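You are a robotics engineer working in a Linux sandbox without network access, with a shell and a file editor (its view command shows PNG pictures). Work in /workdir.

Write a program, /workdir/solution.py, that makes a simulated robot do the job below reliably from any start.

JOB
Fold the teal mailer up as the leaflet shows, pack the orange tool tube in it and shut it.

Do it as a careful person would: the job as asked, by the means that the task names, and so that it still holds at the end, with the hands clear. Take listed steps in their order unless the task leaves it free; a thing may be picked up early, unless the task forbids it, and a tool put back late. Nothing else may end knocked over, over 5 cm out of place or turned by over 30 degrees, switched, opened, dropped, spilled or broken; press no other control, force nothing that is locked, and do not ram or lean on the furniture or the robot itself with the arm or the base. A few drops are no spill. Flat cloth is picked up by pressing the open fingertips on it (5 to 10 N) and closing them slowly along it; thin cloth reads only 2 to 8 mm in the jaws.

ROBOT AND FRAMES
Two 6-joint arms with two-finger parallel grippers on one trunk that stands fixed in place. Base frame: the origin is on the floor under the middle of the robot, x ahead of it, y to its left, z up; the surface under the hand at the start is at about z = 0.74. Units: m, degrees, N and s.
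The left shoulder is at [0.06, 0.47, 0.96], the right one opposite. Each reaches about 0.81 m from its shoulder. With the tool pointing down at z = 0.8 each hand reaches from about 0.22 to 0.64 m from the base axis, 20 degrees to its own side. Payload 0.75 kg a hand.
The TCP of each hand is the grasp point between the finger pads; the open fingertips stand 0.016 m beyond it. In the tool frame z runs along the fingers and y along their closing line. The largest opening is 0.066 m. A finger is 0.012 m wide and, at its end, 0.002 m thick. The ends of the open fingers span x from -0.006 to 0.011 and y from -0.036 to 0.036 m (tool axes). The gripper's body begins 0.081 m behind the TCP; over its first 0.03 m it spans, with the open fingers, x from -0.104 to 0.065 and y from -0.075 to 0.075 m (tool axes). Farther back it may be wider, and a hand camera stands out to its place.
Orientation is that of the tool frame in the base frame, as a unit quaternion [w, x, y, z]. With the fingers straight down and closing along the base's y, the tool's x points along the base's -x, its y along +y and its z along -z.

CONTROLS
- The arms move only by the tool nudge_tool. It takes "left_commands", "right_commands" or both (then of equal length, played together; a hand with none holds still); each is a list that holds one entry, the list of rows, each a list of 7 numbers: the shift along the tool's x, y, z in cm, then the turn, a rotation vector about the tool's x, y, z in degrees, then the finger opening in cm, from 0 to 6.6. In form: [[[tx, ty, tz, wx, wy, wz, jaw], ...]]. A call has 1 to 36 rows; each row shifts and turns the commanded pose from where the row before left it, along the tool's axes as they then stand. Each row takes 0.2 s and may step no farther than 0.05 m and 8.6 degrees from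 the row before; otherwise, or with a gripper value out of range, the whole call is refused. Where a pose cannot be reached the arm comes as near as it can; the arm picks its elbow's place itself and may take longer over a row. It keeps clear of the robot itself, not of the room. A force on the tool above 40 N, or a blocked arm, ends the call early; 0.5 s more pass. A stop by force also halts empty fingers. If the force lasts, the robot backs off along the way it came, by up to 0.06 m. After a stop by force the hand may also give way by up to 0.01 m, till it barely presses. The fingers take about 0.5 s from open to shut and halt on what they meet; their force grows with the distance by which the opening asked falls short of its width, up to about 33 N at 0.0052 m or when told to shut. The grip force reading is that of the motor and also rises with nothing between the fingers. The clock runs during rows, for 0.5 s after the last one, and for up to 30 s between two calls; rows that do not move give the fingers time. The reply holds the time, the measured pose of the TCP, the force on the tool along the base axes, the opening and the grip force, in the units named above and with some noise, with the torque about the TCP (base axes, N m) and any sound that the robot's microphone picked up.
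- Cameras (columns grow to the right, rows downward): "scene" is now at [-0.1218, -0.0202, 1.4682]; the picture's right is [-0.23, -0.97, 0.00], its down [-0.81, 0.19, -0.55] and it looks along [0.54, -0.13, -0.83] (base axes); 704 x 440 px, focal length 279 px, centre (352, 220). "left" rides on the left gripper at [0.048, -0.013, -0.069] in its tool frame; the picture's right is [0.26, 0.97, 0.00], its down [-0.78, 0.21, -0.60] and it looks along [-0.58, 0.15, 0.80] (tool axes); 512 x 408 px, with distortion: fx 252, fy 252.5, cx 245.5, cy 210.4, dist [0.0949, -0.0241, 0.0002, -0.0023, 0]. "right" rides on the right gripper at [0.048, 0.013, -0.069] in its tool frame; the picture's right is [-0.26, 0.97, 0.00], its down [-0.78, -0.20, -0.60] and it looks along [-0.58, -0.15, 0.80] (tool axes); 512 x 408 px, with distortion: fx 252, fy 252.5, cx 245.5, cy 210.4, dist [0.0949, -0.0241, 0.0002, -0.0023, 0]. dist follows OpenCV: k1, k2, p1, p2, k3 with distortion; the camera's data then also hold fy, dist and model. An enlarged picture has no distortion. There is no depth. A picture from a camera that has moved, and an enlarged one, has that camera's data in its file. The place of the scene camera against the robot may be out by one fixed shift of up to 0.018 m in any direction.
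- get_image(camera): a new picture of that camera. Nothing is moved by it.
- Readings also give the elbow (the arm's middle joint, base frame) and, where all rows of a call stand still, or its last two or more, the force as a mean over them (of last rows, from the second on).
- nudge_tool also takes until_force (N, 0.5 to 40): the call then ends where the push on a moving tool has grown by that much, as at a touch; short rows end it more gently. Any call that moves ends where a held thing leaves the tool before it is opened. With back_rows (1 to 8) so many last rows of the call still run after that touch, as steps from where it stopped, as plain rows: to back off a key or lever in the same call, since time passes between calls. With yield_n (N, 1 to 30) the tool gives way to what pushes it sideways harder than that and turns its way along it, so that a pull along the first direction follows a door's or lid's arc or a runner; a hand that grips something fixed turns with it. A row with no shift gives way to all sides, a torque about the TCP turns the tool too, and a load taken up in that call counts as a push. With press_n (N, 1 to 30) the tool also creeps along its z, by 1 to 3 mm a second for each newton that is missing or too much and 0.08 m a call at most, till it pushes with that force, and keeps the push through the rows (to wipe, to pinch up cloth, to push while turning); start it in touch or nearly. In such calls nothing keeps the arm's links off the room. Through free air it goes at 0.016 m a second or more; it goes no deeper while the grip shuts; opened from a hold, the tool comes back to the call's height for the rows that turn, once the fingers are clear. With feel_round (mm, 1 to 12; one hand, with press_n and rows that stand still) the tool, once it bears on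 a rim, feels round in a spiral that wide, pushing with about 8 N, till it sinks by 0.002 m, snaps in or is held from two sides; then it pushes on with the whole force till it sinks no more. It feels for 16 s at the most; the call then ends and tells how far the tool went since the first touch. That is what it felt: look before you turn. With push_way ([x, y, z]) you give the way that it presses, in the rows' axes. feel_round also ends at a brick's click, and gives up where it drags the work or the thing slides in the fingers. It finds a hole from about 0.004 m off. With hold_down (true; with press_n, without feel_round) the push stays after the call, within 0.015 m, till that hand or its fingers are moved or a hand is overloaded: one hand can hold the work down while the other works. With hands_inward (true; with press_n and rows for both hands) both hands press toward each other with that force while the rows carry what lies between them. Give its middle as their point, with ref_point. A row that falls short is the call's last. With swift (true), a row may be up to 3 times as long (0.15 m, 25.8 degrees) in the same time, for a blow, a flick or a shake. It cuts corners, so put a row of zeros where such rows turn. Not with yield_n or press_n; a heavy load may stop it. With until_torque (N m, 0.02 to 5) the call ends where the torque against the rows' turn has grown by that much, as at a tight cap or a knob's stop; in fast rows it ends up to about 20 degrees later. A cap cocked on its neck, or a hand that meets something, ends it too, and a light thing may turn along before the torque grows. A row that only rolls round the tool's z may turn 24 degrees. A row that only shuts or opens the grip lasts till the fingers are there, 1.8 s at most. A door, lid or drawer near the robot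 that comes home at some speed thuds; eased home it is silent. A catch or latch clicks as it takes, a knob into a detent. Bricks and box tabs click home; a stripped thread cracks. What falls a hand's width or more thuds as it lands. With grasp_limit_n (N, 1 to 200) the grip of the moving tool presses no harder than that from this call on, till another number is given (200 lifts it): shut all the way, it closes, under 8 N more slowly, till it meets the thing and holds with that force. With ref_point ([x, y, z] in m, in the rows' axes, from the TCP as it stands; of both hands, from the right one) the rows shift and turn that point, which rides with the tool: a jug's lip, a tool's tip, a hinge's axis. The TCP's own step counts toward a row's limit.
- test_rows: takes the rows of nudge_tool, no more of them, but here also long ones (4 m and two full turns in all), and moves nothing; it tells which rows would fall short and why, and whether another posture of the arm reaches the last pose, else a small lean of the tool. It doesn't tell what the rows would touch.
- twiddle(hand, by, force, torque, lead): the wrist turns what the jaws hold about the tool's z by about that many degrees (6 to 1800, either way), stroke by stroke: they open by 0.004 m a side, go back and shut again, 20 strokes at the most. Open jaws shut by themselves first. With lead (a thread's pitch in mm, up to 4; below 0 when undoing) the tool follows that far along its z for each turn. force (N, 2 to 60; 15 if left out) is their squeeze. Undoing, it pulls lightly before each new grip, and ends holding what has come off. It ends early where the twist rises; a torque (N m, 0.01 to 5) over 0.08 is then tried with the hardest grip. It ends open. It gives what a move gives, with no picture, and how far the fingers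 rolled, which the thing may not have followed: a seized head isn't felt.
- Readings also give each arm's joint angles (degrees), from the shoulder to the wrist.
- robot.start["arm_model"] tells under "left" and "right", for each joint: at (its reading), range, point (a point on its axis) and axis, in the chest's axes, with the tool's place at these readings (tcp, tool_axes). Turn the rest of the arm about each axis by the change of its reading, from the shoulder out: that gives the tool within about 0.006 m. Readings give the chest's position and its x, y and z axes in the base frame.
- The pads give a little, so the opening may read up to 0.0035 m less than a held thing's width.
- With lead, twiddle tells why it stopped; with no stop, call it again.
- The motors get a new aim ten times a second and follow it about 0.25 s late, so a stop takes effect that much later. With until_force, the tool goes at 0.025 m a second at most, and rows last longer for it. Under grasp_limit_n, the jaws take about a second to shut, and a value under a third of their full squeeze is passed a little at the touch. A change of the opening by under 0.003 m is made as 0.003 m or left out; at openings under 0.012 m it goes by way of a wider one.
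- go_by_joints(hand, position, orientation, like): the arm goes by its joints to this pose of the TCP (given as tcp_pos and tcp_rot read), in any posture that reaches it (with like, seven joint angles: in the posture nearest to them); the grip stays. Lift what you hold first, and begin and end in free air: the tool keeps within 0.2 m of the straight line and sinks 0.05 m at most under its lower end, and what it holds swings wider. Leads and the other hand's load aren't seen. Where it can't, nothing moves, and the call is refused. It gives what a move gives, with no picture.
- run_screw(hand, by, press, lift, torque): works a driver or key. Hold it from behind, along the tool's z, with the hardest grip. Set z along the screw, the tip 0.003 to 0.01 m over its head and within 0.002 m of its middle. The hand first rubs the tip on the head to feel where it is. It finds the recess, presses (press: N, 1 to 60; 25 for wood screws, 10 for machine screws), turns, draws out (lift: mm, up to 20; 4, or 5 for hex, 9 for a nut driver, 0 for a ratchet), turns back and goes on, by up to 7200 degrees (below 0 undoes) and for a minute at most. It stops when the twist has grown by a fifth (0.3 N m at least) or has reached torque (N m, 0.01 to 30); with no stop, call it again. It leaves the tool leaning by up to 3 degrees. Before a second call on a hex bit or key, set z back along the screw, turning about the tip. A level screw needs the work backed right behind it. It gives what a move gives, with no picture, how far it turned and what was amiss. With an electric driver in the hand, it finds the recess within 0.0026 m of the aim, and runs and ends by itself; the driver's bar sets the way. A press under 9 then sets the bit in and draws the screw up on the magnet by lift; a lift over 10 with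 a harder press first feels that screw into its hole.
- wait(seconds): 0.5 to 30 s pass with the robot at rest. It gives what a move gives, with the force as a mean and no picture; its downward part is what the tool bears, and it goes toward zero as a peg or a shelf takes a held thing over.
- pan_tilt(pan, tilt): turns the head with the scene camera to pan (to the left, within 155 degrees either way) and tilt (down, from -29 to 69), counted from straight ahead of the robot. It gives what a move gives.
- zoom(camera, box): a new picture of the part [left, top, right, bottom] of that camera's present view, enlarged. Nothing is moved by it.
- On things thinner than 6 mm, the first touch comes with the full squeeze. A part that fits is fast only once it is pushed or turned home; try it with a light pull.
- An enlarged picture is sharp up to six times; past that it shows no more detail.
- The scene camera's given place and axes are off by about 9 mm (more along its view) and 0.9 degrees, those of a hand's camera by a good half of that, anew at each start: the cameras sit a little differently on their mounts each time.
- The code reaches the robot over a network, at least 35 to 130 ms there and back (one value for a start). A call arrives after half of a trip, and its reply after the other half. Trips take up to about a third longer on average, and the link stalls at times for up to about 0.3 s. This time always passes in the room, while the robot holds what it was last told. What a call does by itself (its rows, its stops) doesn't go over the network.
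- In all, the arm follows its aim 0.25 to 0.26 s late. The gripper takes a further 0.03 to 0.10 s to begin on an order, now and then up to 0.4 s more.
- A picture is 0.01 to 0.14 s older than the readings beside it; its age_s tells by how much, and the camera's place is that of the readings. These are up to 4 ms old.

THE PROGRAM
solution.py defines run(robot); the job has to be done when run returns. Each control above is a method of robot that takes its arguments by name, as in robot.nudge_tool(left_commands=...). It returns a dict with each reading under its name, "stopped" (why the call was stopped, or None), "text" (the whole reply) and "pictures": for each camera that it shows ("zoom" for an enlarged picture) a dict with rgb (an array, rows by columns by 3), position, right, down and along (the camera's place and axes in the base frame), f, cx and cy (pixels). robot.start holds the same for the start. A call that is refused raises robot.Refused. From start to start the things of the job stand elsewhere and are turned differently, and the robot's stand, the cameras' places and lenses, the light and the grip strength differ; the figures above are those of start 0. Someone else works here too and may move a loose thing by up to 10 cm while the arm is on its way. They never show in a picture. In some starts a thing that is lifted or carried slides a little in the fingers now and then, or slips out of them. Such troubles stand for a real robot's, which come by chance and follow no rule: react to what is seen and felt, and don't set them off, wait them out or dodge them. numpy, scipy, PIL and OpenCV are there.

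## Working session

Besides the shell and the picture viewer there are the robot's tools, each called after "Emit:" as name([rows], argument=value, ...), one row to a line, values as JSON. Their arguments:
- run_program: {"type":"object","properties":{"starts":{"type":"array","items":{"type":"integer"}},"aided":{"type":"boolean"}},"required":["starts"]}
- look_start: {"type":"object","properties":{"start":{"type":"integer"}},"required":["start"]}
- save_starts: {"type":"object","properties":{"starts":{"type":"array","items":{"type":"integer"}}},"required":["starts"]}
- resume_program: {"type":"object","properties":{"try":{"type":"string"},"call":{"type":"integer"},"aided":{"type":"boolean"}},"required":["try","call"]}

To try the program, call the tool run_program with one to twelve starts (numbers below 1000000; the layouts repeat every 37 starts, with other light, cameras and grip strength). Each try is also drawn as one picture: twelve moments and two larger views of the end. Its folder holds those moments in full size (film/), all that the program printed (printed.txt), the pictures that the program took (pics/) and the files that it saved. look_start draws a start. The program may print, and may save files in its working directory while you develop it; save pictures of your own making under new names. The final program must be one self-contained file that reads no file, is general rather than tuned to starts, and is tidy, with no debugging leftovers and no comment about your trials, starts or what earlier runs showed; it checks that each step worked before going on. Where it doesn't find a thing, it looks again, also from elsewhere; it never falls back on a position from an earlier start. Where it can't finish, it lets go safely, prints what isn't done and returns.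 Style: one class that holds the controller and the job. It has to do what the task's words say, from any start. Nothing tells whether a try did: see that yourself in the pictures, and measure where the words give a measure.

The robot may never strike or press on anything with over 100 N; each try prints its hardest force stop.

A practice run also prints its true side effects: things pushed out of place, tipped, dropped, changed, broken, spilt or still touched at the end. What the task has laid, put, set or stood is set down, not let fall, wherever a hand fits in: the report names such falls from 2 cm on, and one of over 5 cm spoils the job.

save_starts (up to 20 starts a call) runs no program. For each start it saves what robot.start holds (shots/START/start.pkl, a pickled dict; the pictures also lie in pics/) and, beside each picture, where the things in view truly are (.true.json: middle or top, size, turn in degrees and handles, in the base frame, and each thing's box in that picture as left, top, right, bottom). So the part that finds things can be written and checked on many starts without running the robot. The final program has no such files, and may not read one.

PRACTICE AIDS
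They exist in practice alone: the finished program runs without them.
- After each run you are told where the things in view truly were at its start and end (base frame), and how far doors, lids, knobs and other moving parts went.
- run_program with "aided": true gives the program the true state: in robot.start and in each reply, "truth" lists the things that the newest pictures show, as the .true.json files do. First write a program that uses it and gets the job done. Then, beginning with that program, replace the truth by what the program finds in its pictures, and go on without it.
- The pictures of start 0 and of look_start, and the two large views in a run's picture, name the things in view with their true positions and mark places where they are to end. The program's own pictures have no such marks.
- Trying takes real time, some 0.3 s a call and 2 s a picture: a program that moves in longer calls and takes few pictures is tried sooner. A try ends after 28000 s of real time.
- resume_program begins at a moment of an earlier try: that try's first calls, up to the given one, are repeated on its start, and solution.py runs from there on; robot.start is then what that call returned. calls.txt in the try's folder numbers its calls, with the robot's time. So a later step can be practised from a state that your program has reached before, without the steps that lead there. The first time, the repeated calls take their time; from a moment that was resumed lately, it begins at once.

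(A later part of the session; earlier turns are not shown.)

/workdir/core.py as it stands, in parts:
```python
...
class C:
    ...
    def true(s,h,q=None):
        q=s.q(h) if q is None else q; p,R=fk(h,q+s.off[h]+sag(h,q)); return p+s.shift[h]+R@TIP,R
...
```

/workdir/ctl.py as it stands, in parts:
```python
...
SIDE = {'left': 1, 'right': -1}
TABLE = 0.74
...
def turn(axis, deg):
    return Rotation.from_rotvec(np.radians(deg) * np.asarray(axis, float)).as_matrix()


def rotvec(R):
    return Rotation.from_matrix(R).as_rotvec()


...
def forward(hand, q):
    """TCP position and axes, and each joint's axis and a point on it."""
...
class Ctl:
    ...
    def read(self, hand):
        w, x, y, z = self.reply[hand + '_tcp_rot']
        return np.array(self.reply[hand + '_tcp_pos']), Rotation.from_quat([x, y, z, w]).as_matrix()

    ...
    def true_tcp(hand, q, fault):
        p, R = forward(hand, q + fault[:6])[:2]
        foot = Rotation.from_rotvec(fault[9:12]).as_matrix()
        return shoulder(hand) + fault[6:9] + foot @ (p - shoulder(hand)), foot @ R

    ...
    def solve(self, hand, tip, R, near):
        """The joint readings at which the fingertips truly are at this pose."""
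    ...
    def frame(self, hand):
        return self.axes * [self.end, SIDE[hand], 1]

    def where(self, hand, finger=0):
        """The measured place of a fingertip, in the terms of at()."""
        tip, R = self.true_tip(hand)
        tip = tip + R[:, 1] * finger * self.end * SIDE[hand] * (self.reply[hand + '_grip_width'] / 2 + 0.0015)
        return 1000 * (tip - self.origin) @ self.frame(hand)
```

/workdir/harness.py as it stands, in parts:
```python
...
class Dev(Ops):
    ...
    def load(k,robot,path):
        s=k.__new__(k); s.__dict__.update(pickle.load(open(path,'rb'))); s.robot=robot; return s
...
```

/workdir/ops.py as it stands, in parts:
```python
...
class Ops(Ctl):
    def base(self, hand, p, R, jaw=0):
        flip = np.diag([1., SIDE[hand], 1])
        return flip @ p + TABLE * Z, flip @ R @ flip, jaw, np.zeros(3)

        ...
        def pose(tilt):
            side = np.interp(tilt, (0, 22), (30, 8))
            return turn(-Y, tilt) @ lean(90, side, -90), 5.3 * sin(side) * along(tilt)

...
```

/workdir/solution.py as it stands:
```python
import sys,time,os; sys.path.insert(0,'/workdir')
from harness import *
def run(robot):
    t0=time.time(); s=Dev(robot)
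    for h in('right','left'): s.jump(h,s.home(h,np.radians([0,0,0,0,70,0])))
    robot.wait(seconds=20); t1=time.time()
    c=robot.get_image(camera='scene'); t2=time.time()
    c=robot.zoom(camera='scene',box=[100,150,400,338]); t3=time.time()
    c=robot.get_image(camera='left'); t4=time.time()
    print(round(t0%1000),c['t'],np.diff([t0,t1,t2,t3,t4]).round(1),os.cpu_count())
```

View /workdir/m.png

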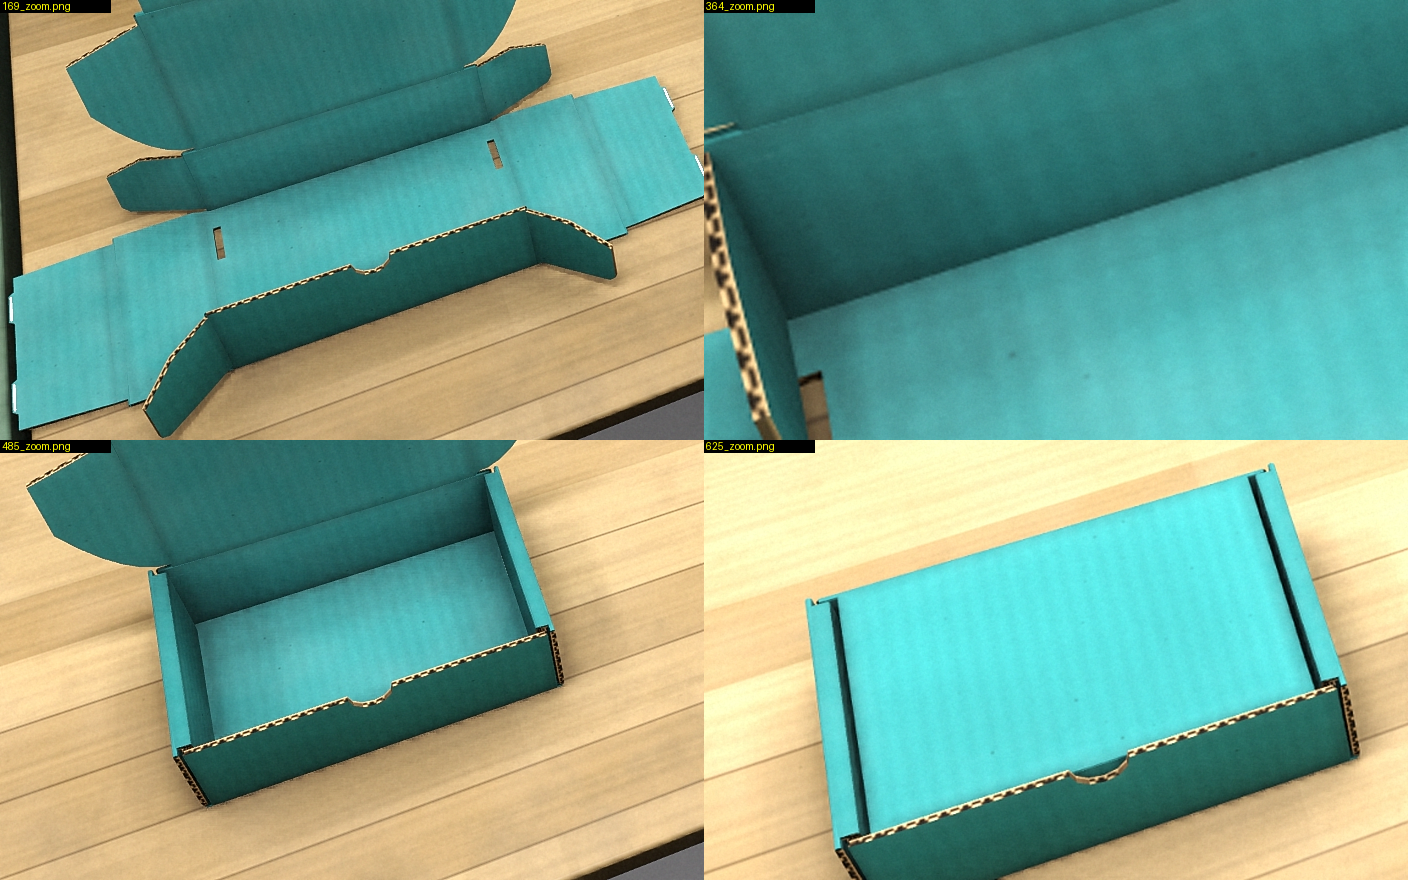

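```bash
cd /workdir
ls runs/026_start18; cat runs/026_start18/solution.py; sed -n 1,25p t9.py; python - <<'E'
import json,glob,pickle,numpy as np
for i in range(20):
    T={}
    for f in glob.glob(f'shots/{i}/pics/*.true.json'):
        d=json.load(open(f)); d=d if isinstance(d,list) else d.get('things',d)
        for t in d: T[t['name']]=t
    s=pickle.load(open(f'shots/{i}/start.pkl','rb'))
    m=T['teal mailer']; t=T.get('orange tool tube'); p=T.get('pin block') ; r=T.get('red hose plug')
    off=(np.array(p['centre'][:2])-[.478,.585]) if p else (np.array(r['centre'][:2])-[.384,-.419]) if r else None
    print(i,np.round(m['centre'][:2],3),round(m['yaw']+90),t and (np.round(t['centre'],3),round(t['yaw'])),None if off is None else off.round(2),s['head pan, tilt'],np.round(s['left_tcp_pos'],2),np.round(s['right_tcp_pos'],2))
E
```

```text
calls.txt
film
film.png
log.pkl
pics
printed.txt
solution.py
import sys; sys.path.insert(0,'/workdir')
from harness import *
def run(robot):
    s=Dev(robot); s.cam=robot.start['pictures']['scene']
    for h in('right','left'): s.jump(h,s.base(h,[0.28,0.42,0.25],lean(90,10),66))
    T=s.measure(); M=(s.origin.copy(),s.axes.copy()); s.origin=np.array([0.31,s.origin[1],0.74]); s.axes=np.eye(3)
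    log=[]
    for h in SIDE:
        for p,R in pickle.load(open('/workdir/views.pkl','rb')):
            try: s.move({h:[s.at(h,p,R,66)]},140,1)
            except Trouble as e: print(h,e); s.resync(); continue
            r=robot.get_image(camera=h); c=r['pictures'][h]; rep={k:v for k,v in s.reply.items() if k not in('pictures','truth')}
            log.append(dict(h=h,goal=s.goal[h][2],sent=s.sent[h],drift=s.drift[h].copy(),reply=rep,q=s.joints(h),c={**c,'rgb':cv2.imencode('.png',c['rgb'])[1]}))
        s.move({h:[s.rise(h,60)]}); s.jump(h,s.base(h,[0.28,0.42,0.25],lean(90,10),66))
    pickle.dump((M,log),open('log.pkl','wb'))
import cv2
from harness import *
from t3 import grav
import vis,cv2
from scipy.optimize import least_squares
def getD(st):
    M,log=pickle.load(open(f'runs/026_start{st}/log.pkl','rb'))
    for d in log: d['g']=grav(d['h'],d['q']); d['qc']=inverse(d['h'],*d['sent'],d['q']); d['st']=st
    return M,log
if __name__=='__main__':
  for st in(18,4):
    M,log=getD(st)
    for h in SIDE:
        D=[d for d in log if d['h']==h]; print(st,h,len(D))
        for j in range(6):
            e=np.degrees([d['qc'][j]-d['q'][j] for d in D]); g=np.array([d['g'][j] for d in D]); dr=np.array([d['drift'][j] for d in D])
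            A=np.c_[g*0+1,g,dr,dr*abs(g)]; x=np.linalg.lstsq(A,e,rcond=None)[0]; now=np.degrees([d['q'][j]-d['goal'][j] for d in D])
            print('  j',j+1,'g',g.min().round(2),g.max().round(2),x.round(2),'res',(e-A@x).std().round(2),'now',now.mean().round(2),now.std().round(2))
0 [ 0.336 -0.045] -6 (array([0.52 , 0.147, 0.753]), -12) [0. 0.] [-13.3, 56.4] [0.32 0.72 1.  ] [ 0.31 -0.16  1.08]
1 [ 0.359 -0.017] -3 (array([0.469, 0.235, 0.753]), -21) [-0.1  0.1] [22.9, 64.7] [0.35 0.23 1.01] [ 0.28 -0.07  0.95]
2 [ 0.255 -0.02 ] -22 (array([0.431, 0.122, 0.755]), 177) None [-24.9, 62.0] [0.33 0.13 1.  ] [ 0.39 -0.15  0.97]
3 [0.289 0.02 ] 20 (array([0.508, 0.075, 0.756]), -139) None [-8.0, 55.2] [0.35 0.22 1.06] [ 0.34 -0.08  0.97]
4 [ 0.338 -0.158] -9 (array([0.588, 0.007, 0.753]), 170) [ 0.  -0.1] [4.6, 55.7] [0.38 0.63 0.95] [ 0.33 -0.25  1.07]
5 [ 0.279 -0.017] 12 (array([0.539, 0.054, 0.756]), -9) None [17.5, 61.7] [0.33 0.13 1.01] [ 0.32 -0.15  1.03]
6 [ 0.254 -0.052] -14 (array([0.438, 0.139, 0.753]), -35) None [19.5, 55.2] [0.33 0.12 1.04] [ 0.34 -0.11  1.02]
7 [ 0.402 -0.082] -37 (array([0.518, 0.199, 0.753]), 27) [-0.05  0.05] [-14.7, 47.5] [0.27 0.09 1.06] [ 0.32 -0.15  1.02]
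8 [ 0.317 -0.044] -28 (array([0.542, 0.089, 0.753]), -12) None [11.3, 46.5] [0.32 0.14 0.99] [ 0.32 -0.15  1.05]
9 [0.313 0.   ] 9 (array([0.516, 0.224, 0.753]), -32) None [32.3, 56.3] [0.37 0.2  1.  ] [ 0.33 -0.12  1.03]
10 [ 0.321 -0.136] 34 (array([0.473, 0.027, 0.756]), 171) None [-16.0, 51.4] [0.35 0.07 1.04] [ 0.44 -0.32  1.  ]
11 [ 0.333 -0.007] 14 (array([0.479, 0.183, 0.753]), 11) None [10.4, 60.8] [0.34 0.24 1.06] [ 0.34 -0.11  1.04]
12 [ 0.392 -0.112] -37 (array([0.545, 0.103, 0.753]), 5) None [-0.7, 50.2] [0.39 0.15 0.97] [ 0.4  -0.23  1.03]
13 [0.259 0.133] 37 (array([0.494, 0.275, 0.756]), -32) None [15.7, 50.1] [0.33 0.39 1.07] [0.28 0.05 0.94]
14 [ 0.283 -0.068] -27 (array([0.497, 0.087, 0.753]), -16) [-0.1  0. ] [16.4, 55.5] [0.33 0.13 1.02] [ 0.44 -0.28  0.99]
15 [0.352 0.02 ] -14 (array([0.561, 0.126, 0.755]), -156) None [17.3, 47.1] [0.44 0.29 0.99] [ 0.34 -0.09  0.99]
16 [ 0.241 -0.035] 24 (array([0.45 , 0.14 , 0.755]), -14) None [22.4, 66.4] [0.33 0.12 1.02] [ 0.27 -0.11  1.07]
17 [0.332 0.087] -3 (array([0.519, 0.212, 0.755]), 0) None [-4.9, 55.0] [0.43 0.39 1.05] [ 0.35 -0.07  0.98]
18 [ 0.322 -0.048] 1 (array([0.538, 0.152, 0.753]), -7) None [-23.0, 45.9] [0.34 0.11 1.05] [ 0.37 -0.19  1.03]
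19 [ 0.332 -0.124] -13 (array([0.501, 0.038, 0.753]), -56) None [-22.0, 65.9] [0.35 0.04 0.98] [ 0.41 -0.3   1.  ]
```

```bash
cd /workdir; cat > see.py <<'E'
import cv2
from scipy.ndimage import map_coordinates
from scipy.optimize import least_squares
from ctl import *


def blank():
    """The panels of the flat mailer (mm; u toward the lid, v to the left): parent, crease point and axis, outline."""
    def both(half):
        return half + [(u, -v) for u, v in half[::-1]]

    panels = {'floor': (None, (0, 0), (0, 0), both([(-56.5, 93.5), (56.5, 93.5)])),
              'front wall': ('floor', (-56.5, 0), (0, 1), both([(-110.5, 90.5), (-56.5, 90.5)])),
              'back wall': ('floor', (56.5, 0), (0, -1), both([(56.5, 90.5), (109.7, 90.5)])),
              'lid': ('back wall', (109.7, 0), (0, -1), both([(109.7, 82.5), (219, 82.5)])),
              'tuck': ('lid', (219, 0), (0, -1), both([(219, 78), (247, 78), (256, 75.5), (264.5, 67), (267.5, 56)]))}
    ear = [(60, 90.5), (60, 141), (63, 144), (92, 144), (106.5, 119), (108.5, 90.5)]
    for hand, side in SIDE.items():
        for name, parent, outline in (
                ('front ear', 'front wall', [(-u, v) for u, v in ear]), ('back ear', 'back wall', ear),
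                ('outer', 'floor', [(-58.5, 93.5), (58.5, 93.5), (58.5, 147), (-58.5, 147)]),
                ('top', hand + ' outer', [(-54.5, 147), (54.5, 147), (54.5, 154), (-54.5, 154)]),
                ('inner', hand + ' top', [(-54.5, 154), (54.5, 154), (51.5, 206.5), (-51.5, 206.5)]),
                ('wing', 'lid', [(113, 82.5), (117, 98), (125, 105.5), (143, 119), (159, 127), (198.5, 127), (213.5, 82.5)])):
            panels[f'{hand} {name}'] = parent, (0, side * outline[0][1]), (side, 0), [(u, side * v) for u, v in outline]
    return panels


def slabs():
    """Each panel as a 3 mm slab: its bounding planes, which of them are cut edges, and points along its rims."""
    planes, cut, rims = np.zeros((len(PANELS), 12, 4)), np.zeros((len(PANELS), 12), bool), []
    planes[:] = 0, 0, 1, 1.5
    planes[:, 0, 2] = -1
    for i, (name, (_, _, _, outline)) in enumerate(PANELS.items()):
        corners = np.c_[outline, np.zeros(len(outline))]
        creases = [(np.r_[at, 0], np.r_[axis, 0]) for other, (parent, at, axis, _) in PANELS.items()
                   if parent and name in (other, parent)]
        for k, (a, b) in enumerate(zip(corners, np.roll(corners, 1, 0)), 2):
            length = np.linalg.norm(b - a)
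            along = (b - a) / length
            out = np.cross(along, Z) * np.sign(np.cross(along, Z) @ (a - corners.mean(0)))
            planes[i, k] = *out, out @ a
            cut[i, k] = all(np.abs(np.cross([a - at, b - at], axis)).max() > 0.1 for at, axis in creases)
            for s in np.linspace(3, length - 3, int(length / 4.5)):
                if name != 'front wall' or abs((a + s * along)[1]) > 13:
                    rims += [[i, *(a + s * along + z * Z), *along] for z in (-1.5, 1.5)]
    return planes, cut, np.array(rims)


PANELS = blank()
PLANES, CUT, RIMS = slabs()


def folded(angles):
    """Rotation and shift of each panel from the flat blank, and its crease's axis and point, in the mailer's frame."""
    frames = {None: (np.eye(3), np.zeros(3), None, None)}
    for name, (parent, at, axis, _) in PANELS.items():
        R, t = frames[parent][:2]
        at, axis = np.r_[at, 0.], np.r_[axis, 0.]
        fold = turn(axis, angles[name])
        frames[name] = R @ fold, t + R @ (at - fold @ at), R @ axis, t + R @ at
    R, t, axes, points = (np.array([frames[name][k] for name in PANELS]) for k in range(4))
    return R, t + 1.5 * Z, axes, points + 1.5 * Z


def carried_by(name):
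    return {name} | carried_by(PANELS[name][0]) if name else set()


CHAIN = np.array([[crease in carried_by(name) for crease in PANELS] for name in PANELS])


def camera_pose(picture):
    u, _, v = np.linalg.svd(np.c_[picture['right'], picture['down'], picture['along']])
    return np.array(picture['position']), u @ v


def project(picture, points):
    """Pixels of points given in the camera's axes."""
    depth = np.maximum(points[..., 2], 1e-6)
    x, y = points[..., 0] / depth, points[..., 1] / depth
    if 'dist' in picture:
        k1, k2, p1, p2, k3 = picture['dist']
        r = np.minimum(x * x + y * y, 2.2)
        gain = 1 + r * (k1 + r * (k2 + r * k3))
        x, y = x * gain + 2 * p1 * x * y + p2 * (r + 2 * x * x), y * gain + p1 * (r + 2 * y * y) + 2 * p2 * x * y
    return np.stack([picture['cx'] + picture['f'] * x, picture['cy'] + picture.get('fy', picture['f']) * y], -1) - 0.5


def sample(image, pixels, beyond=0):
    return map_coordinates(image, [pixels[..., 1], pixels[..., 0]], order=1, cval=beyond)


def colours(picture):
    """Add maps of the teal tint's strength, of what is teal, and of the grey things (arms, deck) that hide it."""
    rgb = cv2.GaussianBlur(picture['rgb'].astype('f4'), (0, 0), 0.6)
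    high, low = rgb.max(2), rgb.min(2)
    tint = np.maximum(np.minimum(rgb[..., 1], rgb[..., 2]) - rgb[..., 0], 0)
    grey = cv2.morphologyEx(((high - low < 0.2 * high + 5) & (high < 150)).astype('u1'), cv2.MORPH_OPEN, np.ones((5, 5)))
    return dict(picture, tint=tint, teal=np.clip((tint / (high + 10) - 0.2) / 0.15, 0, 1), grey=grey.astype('f4'))


def cast(frames, eye, rays):
    """How far along each ray (in ray lengths) the card is met first, and whether that is on a teal face."""
    R, t = frames[:2]
    room = (PLANES[..., 3] - np.einsum('pkj,pij,pi->pk', PLANES[..., :3], R, eye - t)).astype('f4')[..., None]
    rate = np.einsum('pkj,pij->pki', PLANES[..., :3], R).astype('f4') @ rays.T.astype('f4') + np.float32(1e-9)
    reach = room / rate
    entry = np.where(rate < 0, reach, 0)
    first = entry.max(1)
    first[(first >= np.where(rate > 0, reach, 9).min(1)) | (first <= 0)] = 9
    panel, index = first.argmin(0), np.arange(len(rays))
    depth = first[panel, index]
    return depth, (depth < 9) & ~CUT[panel, entry[panel, :, index].argmax(1)]


def borders(picture, eye, view, frames):
    """The points of the card's rims at which teal is seen to end: panel, place, pixel, and the way out of the teal."""
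    panel = RIMS[:, 0].astype(int)
    R = frames[0][panel]
    points, along = np.einsum('nij,nj->ni', R, RIMS[:, 1:4]) + frames[1][panel], np.einsum('nij,nj->ni', R, RIMS[:, 4:])
    rays = points - eye
    across = np.cross(rays, along)
    across *= ((rays @ view[:, 2]) / picture['f'] / (np.linalg.norm(across, axis=1) + 1e-9))[:, None]
    pixels = project(picture, rays @ view)
    keep = np.flatnonzero((rays @ view[:, 2] > 30) & (pixels > 4).all(1) & (pixels < np.array(picture['rgb'].shape[1::-1]) - 5).all(1))
    (near, teal), (other_near, other) = (cast(frames, eye, rays[keep] + k * across[keep]) for k in (-0.3, 0.3))
    edge = (teal != other) & (np.minimum(near, other_near) > 1 - 4 / np.linalg.norm(rays[keep], axis=1))
    keep, across = keep[edge], across[keep[edge]] * np.where(teal[edge], 1, -1)[:, None]
    wide = cast(frames, eye, rays[keep] - 2.5 * across)[1] & ~cast(frames, eye, rays[keep] + 2.5 * across)[1]
    keep, across = keep[wide], across[wide]
    tangent = project(picture, (rays[keep] + along[keep]) @ view) - pixels[keep]
    out = tangent[:, ::-1] * [1, -1] / np.linalg.norm(tangent, axis=1)[:, None]
    out *= np.sign(((project(picture, (rays[keep] + across) @ view) - pixels[keep]) * out).sum(1))[:, None]
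    return panel[keep], points[keep], pixels[keep], out


def offsets(picture, pixels, out, span):
    """How far out from each pixel the teal does end, whether such an end was found, and whether the place is hidden."""
    steps = np.arange(-span - 3, span + 3.1, 0.5)
    line = pixels[:, None] + out[:, None] * steps[:, None]
    teal, tint, index = sample(picture['teal'], line, np.nan), sample(picture['tint'], line), np.arange(len(pixels))
    drop = np.nan_to_num(teal[:, 3:-9] - teal[:, 9:-3])
    best = (drop * np.exp(-0.5 * (steps[6:-6] / span) ** 2)).argmax(1)
    window = tint[index[:, None], best[:, None] + np.arange(13)]
    level = window[:, :2].mean(1) + 1e-3
    window = np.minimum.accumulate(np.minimum(window / level[:, None], 1), axis=1)
    offset = steps[best] - 0.25 + 0.5 * window.sum(1)
    hidden = sample(picture['grey'], pixels + out * (offset[:, None] + 4)) > 0.3
    found = (drop[index, best] > 0.6) & ~hidden
    return offset, found, hidden | (sample(picture['grey'], pixels - 3 * out) > 0.3)


def fit(picture, camera, pose, angles, doubt, spans=(14, 9, 6, 4, 3, 3)):
    """Fit the mailer's pose and crease angles to a picture; doubt is how far each may be off (mm, degrees).

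    Gives the pose, the angles, per panel the counts of border points met and missed, and the fit's covariance."""
    (origin, axes), angles, moved = pose, dict(angles), np.zeros(len(doubt))
    for span in spans:
        eye, view, frames = 1000 * (camera[0] - origin) @ axes, axes.T @ camera[1], folded(angles)
        panel, points, pixels, out = borders(picture, eye, view, frames)
        offset, found, hidden = offsets(picture, pixels, out, span)
        slope = np.stack([((project(picture, (points + 0.1 * a - eye) @ view) - pixels) * out).sum(1) * 10 for a in np.eye(3)], 1)
        swing = np.einsum('npi,ni->np', np.cross(frames[2], points[:, None] - frames[3]), slope) * CHAIN[panel]
        J = np.c_[slope, np.radians(np.c_[np.cross(points, slope), swing])]
        step = np.zeros(len(doubt))
        for _ in range(4):
            weight = 0.5 * found / (1 + ((offset - J @ step) / max(0.6, span / 4)) ** 2)
            stiffness = J.T @ (J * weight[:, None]) + np.diag(doubt ** -2.)
            step = np.linalg.solve(stiffness, J.T @ (weight * offset) - moved / doubt ** 2)
        moved += step
        origin, axes = origin + axes @ step[:3] / 1000, axes @ turn(step[3:6], 1)
        angles = {name: angles[name] + change for name, change in zip(PANELS, step[6:])}
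    met = found & (np.abs(offset - J @ step) < 1.5)
    counts = [dict(zip(PANELS, np.bincount(panel, kind, len(PANELS)))) for kind in (met, ~met & ~hidden)]
    return (origin, axes), angles, *counts, np.linalg.inv(stiffness)


def on_plane(camera, points, height=TABLE):
    """Where the rays from the camera through these points meet a level plane."""
    rays = points - camera[0]
    return camera[0] + rays * (height - camera[0][2]) / rays[..., 2:]


def search(picture, camera, pose, angles, headings):
    """The place and heading on the table at which the mailer's outline best covers what is teal."""
    cell, corner, half = 0.004, np.array([-0.05, -0.6]), 90
    grid = np.dstack([*np.meshgrid(*(corner[k] + cell * np.arange(n) for k, n in enumerate((240, 300))), indexing='ij'),
                      np.full((240, 300), TABLE)])
    pixels = project(picture, (grid - camera[0]) @ camera[1])
    vote = 2 * sample(picture['teal'], pixels, 0.5) - 1 + sample(picture['grey'], pixels)
    R, t = folded(angles)[:2]
    best = -np.inf, None
    for heading in headings:
        axes, shape = turn(Z, heading), np.zeros((2 * half + 1, 2 * half + 1), 'f4')
        for i, (*_, outline) in enumerate(PANELS.values()):
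            corners = on_plane(camera, pose[0] + (np.array(outline) @ R[i, :, :2].T + t[i]) @ axes.T / 1000) - pose[0]
            cv2.fillConvexPoly(shape, (16 * (corners[:, 1::-1] / cell + half)).astype('i4'), 1, shift=4)
        score = cv2.filter2D(vote, -1, shape, borderType=cv2.BORDER_CONSTANT)
        if score.max() > best[0]:
            best = score.max(), (grid[np.unravel_index(score.argmax(), score.shape)], axes), score.max() / shape.sum()
    return best[1:]
E
cat > dv.py <<'E'
from see import *
import json,glob,time,pickle
from dev import load
np.set_printoptions(precision=2,suppress=True,linewidth=200)
FLAT=dict.fromkeys(PANELS,0.)
ab=lambda k:''.join(w[0] for w in k.split())
def doubt(pose,ang=1e-3,**k): return np.r_[pose,[k.get(ab(n),ang) for n in PANELS]]
def draw(c,cam,pose,ang,span=3):
    o,A=pose; pn,pt,px,out=borders(c,1000*(cam[0]-o)@A,A.T@cam[1],folded(ang)); off,f,h=offsets(c,px,out,span)
    im=cv2.resize(c['rgb'],None,fx=2,fy=2)[:,:,::-1].copy()
    for p,o_,a,b,n in zip(px,off,f,h,out):
        cv2.circle(im,tuple(int(x) for x in 2*p+1),2,(0,255,0) if a and abs(o_)<0.7 else (0,255,255) if a and abs(o_)<1.5 else (255,0,0) if b else (0,0,255),-1)
    return im
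def show(a): return ' '.join(f'{ab(k)}={v:.0f}' for k,v in a.items() if abs(v)>0.5)
E
cat > v1.py <<'E'
from dv import *
for i in range(20):
    s=pickle.load(open(f'shots/{i}/start.pkl','rb')); c=colours(s['pictures']['scene']); cam=camera_pose(c)
    d=json.load(open(f'shots/{i}/pics/000_scene.true.json')); d=d if isinstance(d,list) else d.get('things',d); m=[t for t in d if t['name']=='teal mailer'][0]
    t=time.time(); pose,q=search(c,cam,(np.array([.3,0,TABLE]),np.eye(3)),FLAT,range(-180,180,4)); t1=time.time()
    p,a,met,mis,C=fit(c,cam,pose,FLAT,doubt([20,20,.1,.1,.1,5]),(5,4,3,3))
    print(i,(1000*(pose[0]-m['centre'])).round(),round(np.degrees(rotvec(pose[1])[2])-m['yaw']-90),round(q,2),(1000*(p[0]-m['centre'])).round(),round(np.degrees(rotvec(p[1])[2])-m['yaw']-90,1),sum(met.values()),sum(mis.values()),round(t1-t,2),round(time.time()-t1,2))
E
OMP_NUM_THREADS=1 python v1.py
```

```text
0 [-6. -7. -1.] -2 0.81 [-5. -4. -1.] -1.7 202.0 133.0 0.34 0.04
1 [11.  9. -1.] -1 0.67 [11.  6. -1.] 0.5 171.0 124.0 0.33 0.02
2 [-13.   4.  -2.] -2 0.62 [-14.  -1.  -2.] -0.3 156.0 82.0 0.33 0.03
3 [-11.   4.  -2.] 0 0.63 [-9.  2. -2.] -0.4 103.0 60.0 0.33 0.02
4 [-4.  2. -1.] 1 0.85 [-7.  3. -1.] -0.4 238.0 88.0 0.33 0.02
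5 [11. -3. -2.] 0 0.68 [12. -5. -2.] 0.2 141.0 92.0 0.34 0.02
6 [-8.  0. -1.] 2 0.6 [-5.  1. -1.] 0.6 161.0 93.0 0.34 0.02
7 [24. -2. -1.] 1 0.87 [24.  2. -1.] 0.5 310.0 39.0 0.33 0.02
8 [-7. 16. -1.] 0 0.76 [-8. 12. -1.] 0.9 146.0 155.0 0.33 0.03
9 [ 9. 32. -1.] -1 0.79 [ 9. 32. -1.] 0.2 173.0 130.0 0.32 0.02
10 [-27.   8.  -2.] 2 0.66 [-21.   8.  -2.] 1.5 134.0 185.0 0.32 0.02
11 [13.  3. -1.] 2 0.89 [11.  4. -1.] 0.3 328.0 6.0 0.33 0.02
12 [-14.   8.  -1.] 1 0.67 [-15.   5.  -1.] 0.4 113.0 255.0 0.33 0.02
13 [ 7. 15. -2.] 3 0.66 [10. 15. -2.] 1.3 140.0 35.0 0.32 0.02
14 [15.  0. -1.] -1 0.8 [15.  0. -1.] -0.2 258.0 11.0 0.33 0.02
15 [ 6.  0. -1.] 2 0.91 [ 5.  2. -1.] 0.2 310.0 18.0 0.32 0.02
16 [-11.  -5.  -2.] 0 0.6 [-11.  -5.  -2.] -0.2 161.0 75.0 0.33 0.02
17 [-14. -11.  -1.] -1 0.78 [-11.  -7.  -1.] -1.0 172.0 150.0 0.33 0.03
18 [16. -8. -1.] -1 0.93 [15. -8. -1.] -0.2 314.0 18.0 0.33 0.02
19 [-18.  -4.  -1.] 1 0.86 [-16.  -4.  -1.] -0.2 254.0 42.0 0.33 0.02
```

```bash
cd /workdir; cat runs/040_start18/printed.txt | cut -c1-170 | head -40; ls runs/040_start18/pics | grep png | tr '\n' ' '; cat > v2.py <<'E'
from dv import *
def pic(f): return colours(load(f))
c=pic(sorted(glob.glob('runs/040_start18/pics/*zoom.png'))[0]); cam=camera_pose(c)
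pose,q=search(c,cam,(np.array([.3,0,TABLE]),np.eye(3)),FLAT,range(-40,40,2))
p,a,met,mis,C=fit(c,cam,pose,FLAT,doubt([30,30,30,3,3,5]),(20,14,9,6,4,3,3))
print(q,p[0],np.degrees(rotvec(p[1])),sum(met.values()),sum(mis.values()),np.sqrt(np.diag(C))[:6])
cv2.imwrite('m.png',draw(c,cam,p,a))
E
OMP_NUM_THREADS=1 python v2.py
```

```text
SAVE a 38.5
arc 78.3 74.5 42.4 | bw=67 lbe=16 | M[-1  0  0] 0 t0 lerr[ 0 -1  4] lF[ 3 -1 -2] rerr[-1 -2  0]
grip 77.8 75.0 42.0 2.5 | bw=63 lbe=16 l=2 | M[-2  1  0] 0 t0 lerr[ 0 -1  3] lF[-4  8  6] rerr[-1 -2  0]
alone 53.2 75.6 47.2 | bw=92 lbe=11 | M[-4  2  0] -1 t0 lerr[-9 -1  3]
tipped 23.9 76.1 33.7 | bw=133 lwt=1 l=-1 | M[-5  2  0] -2 t0 lerr[-2 -1  2] rerr[ 2 -2  0]
SAVE b 99.5
pressed 15.0 2.4 26.6 9.1 25.2 | bw=142 lbe=-11 lwt=1 rbe=-11 rfe=1 | M[-5  2  0] -2 t0 rerr[ 7 -4  2]
pressed 18.7 0.3 25.4 9.2 23.1 | bw=146 lbe=-20 lwt=1 rbe=-20 rfe=1 | M[-5  2  0] -2 t0 rerr[ 6 -4  0]
end  | bw=91 rbe=-22 rfe=1 | M[-15   3   0] -3 t0
SAVE c 131.6
SAVE d 152.7
arc 76.5 73.6 42.3 | bw=86 fw=68 lbe=-22 lfe=15 lwt=1 rbe=-22 rfe=1 rwt=1 | M[0 0 0] 0 t0 lerr[ 2 -2  4] lF[-2 -2 -5] rerr[ 0 -3  0]
grip 71.6 76.0 43.1 2.5 | bw=86 fw=65 lbe=-22 lfe=15 lwt=1 rbe=-22 rfe=1 rwt=1 | M[2 0 0] -1 t0 lerr[6 0 4] lF[ 4 -6  0]
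alone 54.4 76.4 46.7 | bw=86 fw=86 lbe=-22 lfe=13 lwt=1 rfe=1 | M[4 1 1] 0 t0 lerr[ 8 -1  3]
tipped 27.5 78.9 36.1 | bw=86 fw=127 lbe=-22 lfe=1 lwt=1 row=1 | M[0 4 0] 0 t0 lerr[-1  2  4] rerr[ 1 -1  2]
SAVE e 217.9
pressed 15.0 3.1 22.4 3.0 25.9 | bw=84 fw=147 lbe=-22 lfe=-23 lwt=1 rbe=-22 rfe=-22 rwt=1 | M[-2  2  0] -1 t0 lerr[2 2 0] rerr[-3  2  3]
pressed 19.7 2.1 21.2 3.3 24.9 | bw=84 fw=149 lbe=-22 lfe=-29 lwt=1 rbe=-22 rfe=-29 rwt=1 | M[-2  2  0] -1 t0 lerr[3 2 1] rerr[-2  2  2]
pressed 22.8 1.3 20.8 3.3 24.1 | bw=84 fw=150 lbe=-22 lfe=-34 lwt=1 rbe=-22 rfe=-34 rwt=1 | M[-2  2  0] -1 t0 lerr[3 2 2] rerr[-2  2  1]
pressed 24.8 0.5 20.5 3.4 23.3 | bw=84 fw=152 lbe=-22 lfe=-40 lwt=1 rbe=-22 rfe=-40 rwt=1 | M[-2  2  0] -1 t0 lerr[2 2 2]
end  | lfe=-40 rbe=-22 rfe=-40 rwt=1 | M[ 7 -2  0] -2 t0 lerr[2 2 5]
SAVE f 250.3
SAVE g 271.3
000_left.png 000_right.png 000_scene.png 003_zoom.png 004_zoom.png 017_zoom.png 029_zoom.png 058_zoom.png 060_zoom.png 067_zoom.png 069_zoom.png 079_zoom.png 081_zoom.png 088_zoom.png 089_zoom.png 100_zoom.png 127_zoom.png 129_zoom.png 135_zoom.png 137_zoom.png 145_zoom.png 147_zoom.png 149_zoom.png 152_zoom.png 158_zoom.png 159_zoom.png 169_zoom.png 0.87259567 [ 0.33 -0.06  0.75] [-0.1  -0.46  0.71] 174.0 32.0 [0.38 0.19 0.6  0.16 0.16 0.09]
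```

View /workdir/m.png

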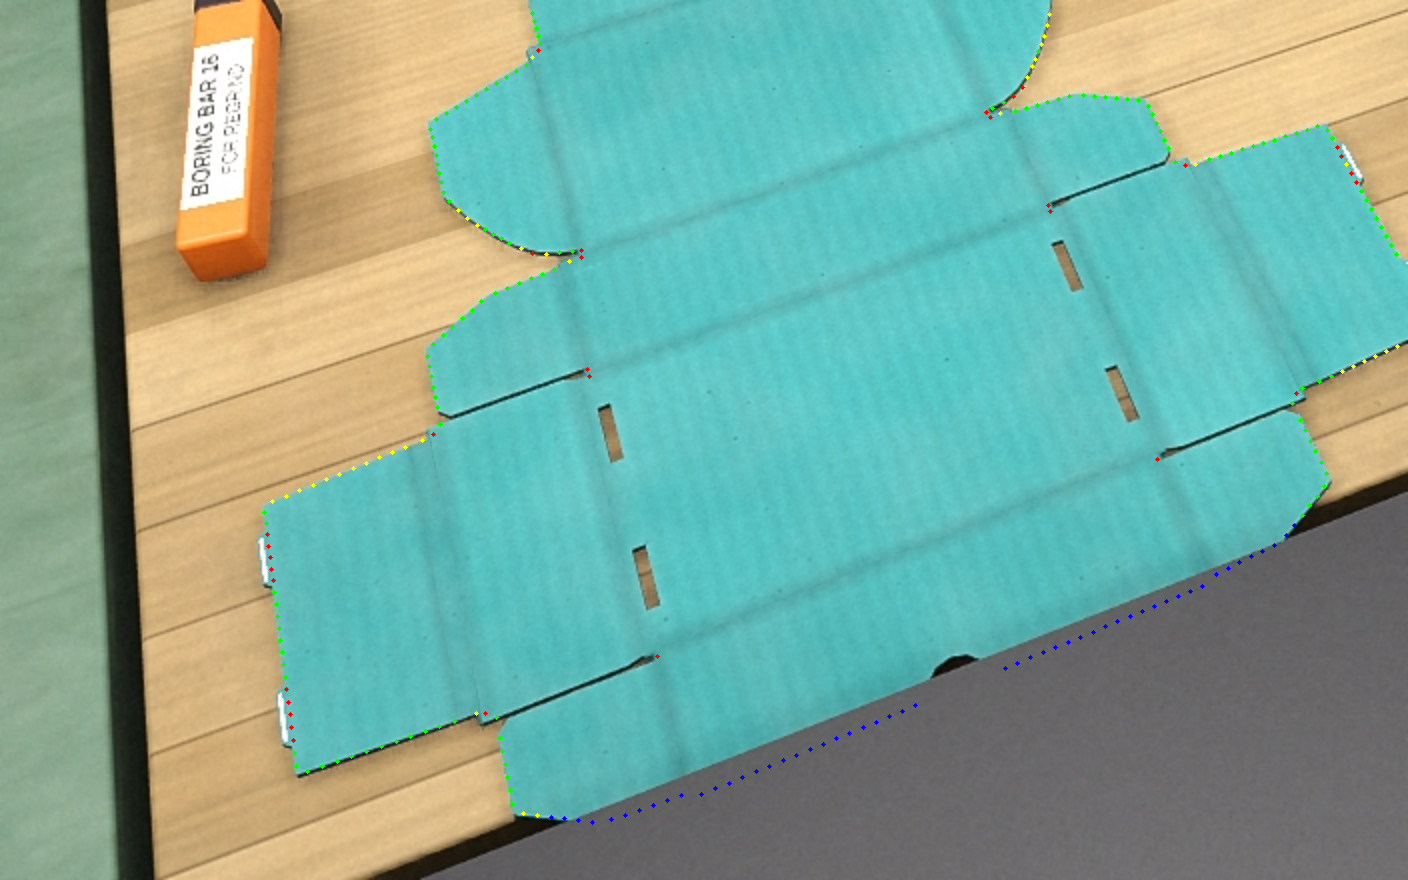

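```bash
cd /workdir; cat > v3.py <<'E'
from dv import *
C=pickle.load(open('cal3.pkl','rb'))
def views(st):
    (o,A),log=pickle.load(open(f'runs/026_start{st}/log.pkl','rb'))
    for d in log:
        c=d['c']; c['rgb']=cv2.imdecode(c['rgb'],1); h=d['h']; z=C[st,h]
        p,R=forward(h,d['q'])[:2]; pc,Rc=camera_pose(c); d['mp']=R.T@(pc-p); d['mR']=R.T@Rc
        p,R=Ctl.true_tcp(h,d['q'],np.r_[z[:6],z[12:]]); d['cam']=p+R@(d['mp']+z[6:9]),R@Rotation.from_rotvec(z[9:12]).as_matrix()@d['mR']
    return (o,A),log
if __name__=='__main__':
  acc={}; outl=[]
  for st in(18,4):
    pose,log=views(st)
    for d in log:
        c=colours(d['c']); cam=d['cam']
        p,a,met,mis,Cv=fit(c,cam,pose,FLAT,doubt([10,10,10,3,3,3]),(8,5,3,3,3))
        if sum(met.values())<100: continue
        eye=1000*(cam[0]-p[0])@p[1]; view=p[1].T@cam[1]
        pn,pt,px,out=borders(c,eye,view,folded(FLAT)); off,f,h=offsets(c,px,out,4)
        sl=np.stack([((project(c,(pt+0.1*a-eye)@view)-px)*out).sum(1)*10 for a in np.eye(2,3)],1); g=np.linalg.norm(sl,axis=1)
        for P,o_,ff,gg,n in zip(pt,off,f,g,pn):
            if ff and P[2]>2 and gg>0.7: acc.setdefault((round(P[0],1),round(abs(P[1]),1)),[]).append(o_/gg)
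        outl.append((sum(met.values()),sum(mis.values())))
  print(len(outl),np.mean(outl,0))
  K=sorted(acc,key=lambda k:np.arctan2(k[1],k[0]-40))
  print(' '.join(f'({k[0]:.0f},{k[1]:.0f}){np.median(acc[k]):+.1f}' for k in K if len(acc[k])>8))
E
OMP_NUM_THREADS=1 python v3.py
```

```text
158 [174.15  23.56]
(268,2)+0.1 (268,7)+0.1 (268,12)+0.1 (268,16)+0.1 (268,21)+0.1 (268,25)+0.1 (268,30)+0.1 (268,35)+0.1 (268,39)+0.0 (268,44)+0.1 (268,48)+0.0 (268,53)-0.0 (267,59)+0.2 (265,64)+0.4 (262,69)+0.3 (258,73)+0.2 (253,76)-0.2 (250,77)-0.3 (244,78)-0.4 (240,78)-0.4 (235,78)-0.4 (231,78)-0.3 (226,78)-0.2 (222,78)+1.5 (219,80)+1.9 (216,82)+1.2 (212,85)+0.7 (211,90)+0.4 (210,94)+0.4 (208,98)+0.3 (207,103)+0.3 (205,107)+0.2 (204,111)+0.1 (202,116)+0.0 (201,120)-0.0 (200,124)-0.1 (196,127)-0.2 (191,127)-0.1 (186,127)-0.1 (181,127)-0.0 (176,127)-0.0 (172,127)+0.1 (167,127)+0.1 (162,127)-0.1 (156,126)-0.8 (151,123)-0.8 (113,82)+2.4 (146,120)-1.0 (114,85)-0.1 (141,117)-1.0 (137,115)-0.7 (110,83)+2.5 (134,112)-0.6 (115,90)-0.9 (131,110)-0.7 (127,107)-0.9 (116,95)-1.8 (123,103)-1.4 (110,88)+1.2 (119,100)-2.0 (108,94)-0.3 (108,98)-0.6 (108,102)-0.5 (107,107)-0.5 (107,112)-0.4 (107,116)-0.5 (105,122)-0.3 (103,126)-0.2 (100,130)-0.1 (98,134)-0.1 (96,137)+0.0 (94,141)-0.0 (89,144)-0.3 (84,144)-0.3 (80,144)-0.3 (75,144)-0.3 (60,90)+2.0 (60,94)-0.5 (71,144)-0.3 (66,144)-0.4 (58,144)-0.4 (56,147)+1.7 (54,151)-0.7 (54,157)-0.9 (54,162)-0.8 (54,166)-0.7 (54,171)-0.7 (53,176)-0.7 (53,180)-0.6 (53,185)-0.7 (52,190)-0.7 (52,194)-0.7 (52,199)-0.7 (52,204)-0.8 (48,206)-0.2 (44,206)-0.1 (39,206)+1.3 (35,206)+1.4 (30,206)+1.3 (25,206)+1.4 (21,206)+1.4 (16,206)-0.1 (12,206)-0.1 (7,206)-0.1 (2,206)-0.1 (-2,206)-0.1 (-7,206)-0.1 (-12,206)-0.0 (-16,206)+0.0 (-21,206)+1.5 (-25,206)+1.4 (-30,206)+1.4 (-35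,206)+1.4 (-39,206)+1.6 (-44,206)+0.1 (-48,206)+0.0 (-52,204)-0.4 (-52,199)-0.5 (-52,194)-0.5 (-52,190)-0.4 (-53,185)-0.4 (-53,180)-0.4 (-53,176)-0.4 (-54,171)-0.4 (-54,166)-0.4 (-54,162)-0.5 (-54,157)-0.5 (-54,150)+0.4 (-56,147)+2.2 (-58,144)-0.2 (-58,134)-0.2 (-66,144)-0.2 (-60,134)-0.5 (-58,130)-0.2 (-71,144)-0.1 (-58,125)-0.2 (-75,144)-0.1 (-60,125)-0.4 (-58,120)-0.2 (-80,144)-0.1 (-60,120)-0.4 (-58,116)-0.1 (-60,116)-0.4 (-84,144)-0.1 (-58,111)-0.1 (-89,144)+0.0 (-60,111)-0.4 (-94,141)+0.5 (-96,137)+0.5 (-98,134)+0.4 (-60,94)-0.4 (-100,130)+0.4 (-60,90)+2.0 (-103,126)+0.3 (-105,122)+0.3 (-107,116)+0.1 (-107,112)+0.1 (-107,107)+0.0 (-108,102)+0.1 (-108,98)+0.0 (-108,94)+0.2 (-110,88)-0.1 (-110,83)-0.0 (-110,78)+0.0 (-110,74)+0.0 (-110,70)+0.0 (-110,65)+0.1 (-110,61)+0.0 (-110,56)-0.0 (-110,52)-0.1 (-110,47)-0.1 (-110,43)-0.0 (-110,38)-0.0 (-110,34)-0.0 (-110,29)+0.0 (-110,25)-0.0 (-110,20)+0.0 (-110,16)+0.1
```

```bash
cd /workdir; python - <<'E'
s=open('see.py').read()
s=s.replace("[(219, 78), (247, 78), (256, 75.5), (264.5, 67), (267.5, 56)]","[(219, 77.7), (247, 77.7), (256, 75.5), (264.8, 67.2), (267.5, 56)]")
s=s.replace("[(60, 90.5), (60, 141), (63, 144), (92, 144), (106.5, 119), (108.5, 90.5)]","[(60.3, 90.5), (60.3, 141), (63, 143.8), (92.2, 143.8), (106.4, 119), (108.3, 90.5)]")
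s=s.replace("[(-54.5, 154), (54.5, 154), (51.5, 206.5), (-51.5, 206.5)]","[(-54, 154), (54, 154), (51, 206.4), (-51, 206.4)]")
s=s.replace("[(113, 82.5), (117, 98), (125, 105.5), (143, 119), (159, 127), (198.5, 127), (213.5, 82.5)]","[(113, 82.5), (120.4, 98.5), (127.6, 106.3), (143.5, 118.2), (160.5, 127), (198.3, 127),\n                                 (214.2, 82.5)]")
s=s.replace('''                if name != 'front wall' or abs((a + s * along)[1]) > 13:
                    rims += [[i, *(a + s * along + z * Z), *along] for z in (-1.5, 1.5)]''','''                point = a + s * along
                u, v = np.abs(point[:2])
                notch, tab = name == 'front wall' and v < 13, v > 206 and 17 < u < 43
                rims += [[i, *(point + z * Z), *along] for z in (-1.5, 1.5) if not (notch or tab)]''')
open('see.py','w').write(s)
E
cat >> dv.py <<'E'
def pic(f): return colours(load(f))
def ang(base=FLAT,**k): return {n:float(k.get(ab(n),base[n])) for n in PANELS}
def relcam(cam,p,true):
    """camera such that the fitted pose p becomes the true one"""
    R=true[1]@p[1].T; return true[0]+R@(cam[0]-p[0]),R@cam[1]
E
cat > v2.py <<'E'
from dv import *
c=pic('runs/040_start18/pics/017_zoom.png'); cam=camera_pose(c)
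pose,q=search(c,cam,(np.array([.3,0,TABLE]),np.eye(3)),FLAT,range(-40,40,2))
p,a,met,mis,C=fit(c,cam,pose,FLAT,doubt([30,30,30,3,3,5]),(20,14,9,6,4,3,3))
s=pickle.load(open('runs/040_start18/a.pkl','rb')) if 0 else None
import harness
S=lambda f:pickle.load(open('runs/'+f,'rb'))
d=S('040_start18/a.pkl'); cam=relcam(cam,p,(d['origin'],d['axes'])); print(cam[0],sum(met.values()),sum(mis.values()))
pickle.dump(cam,open('cam18.pkl','wb'))
ims=[]
for f,st,A in(('040_start18/pics/100_zoom.png','040_start18/d.pkl',ang(bw=90,lbe=-18,rbe=-18)),('040_start18/pics/169_zoom.png','040_start18/g.pkl',ang(bw=84,fw=90,lbe=-18,rbe=-18,lfe=-30,rfe=-30)),
   ('047_start18/pics/485_zoom.png','047_start18/b.pkl',ang(ang(**{ab(n):90 for n in PANELS}),l=0,t=0,lw=0,rw=0)),('054_start18/pics/625_zoom.png','050_start18/a.pkl',ang(**{ab(n):90 for n in PANELS}))):
    d=S(st); c=pic('runs/'+f); t=time.time()
    p,a,met,mis,C=fit(c,cam,(d['origin']+[.003,-.003,0],d['axes']@turn(Z,1)),A,doubt([10,10,.3,.2,.2,3],4,lbe=10,rbe=10,lfe=10,rfe=10))
    print(f,1000*(p[0]-d['origin']),np.degrees(rotvec(d['axes'].T@p[1])),sum(met.values()),sum(mis.values()),round(time.time()-t,2),'\n  ',show(a),'\n  ',show(d['ang']))
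    ims.append(cv2.resize(draw(c,cam,p,a),None,fx=.55,fy=.55,interpolation=cv2.INTER_AREA))
cv2.imwrite('m.png',np.vstack([np.hstack(ims[:2]),np.hstack(ims[2:])]))
E
OMP_NUM_THREADS=1 python v2.py
```

```text
[-0.119  0.017  1.475] 166.0 57.0
040_start18/pics/100_zoom.png [-4.25  43.338 -0.058] [-0.065  0.067 -0.76 ] 227.0 21.0 0.03 
   bw=87 l=-1 lbe=-24 lo=-1 lt=1 li=1 lw=-2 rbe=-24 ro=-1 rt=1 ri=1 rw=-2 
   rwt=1 rbe=-22 rfe=1 lwt=1 lbe=-22 bw=91
040_start18/pics/169_zoom.png [-4.158 10.605  0.004] [ 0.008  0.072 -1.444] 83.0 266.0 0.04 
   fw=94 bw=82 lfe=-25 lbe=-16 lo=-2 lt=3 li=2 rfe=-29 rbe=-18 ro=1 
   rwt=1 rbe=-22 rfe=-40 lwt=1 lbe=-22 bw=91 lfe=-40
047_start18/pics/485_zoom.png [-4.216 -2.996 -0.002] [ 0.006 -0.007 -0.744] 55.0 159.0 0.03 
   f=90 fw=88 bw=90 lfe=90 lbe=90 lo=90 lt=90 li=90 rfe=90 rbe=90 ro=90 rt=90 ri=90 
   riw=96 rwt=84 row=90 rbe=90 rfe=90 liw=86 lwt=94 lbe=91 bw=88 low=90 lfe=90 fw=88
054_start18/pics/625_zoom.png [-5.978 -2.993 -0.003] [ 0.005 -0.004 -1.362] 89.0 90.0 0.03 
   f=90 fw=88 bw=91 l=90 t=90 lfe=90 lbe=90 lo=90 lt=90 li=90 lw=90 rfe=90 rbe=90 ro=90 rt=90 ri=90 rw=90 
   riw=96 rwt=84 row=90 rbe=90 rfe=90 liw=86 rlw=98 lwt=94 lbe=91 llw=98 tf=1 l=-1 bw=88 low=90 lfe=90 fw=88
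```

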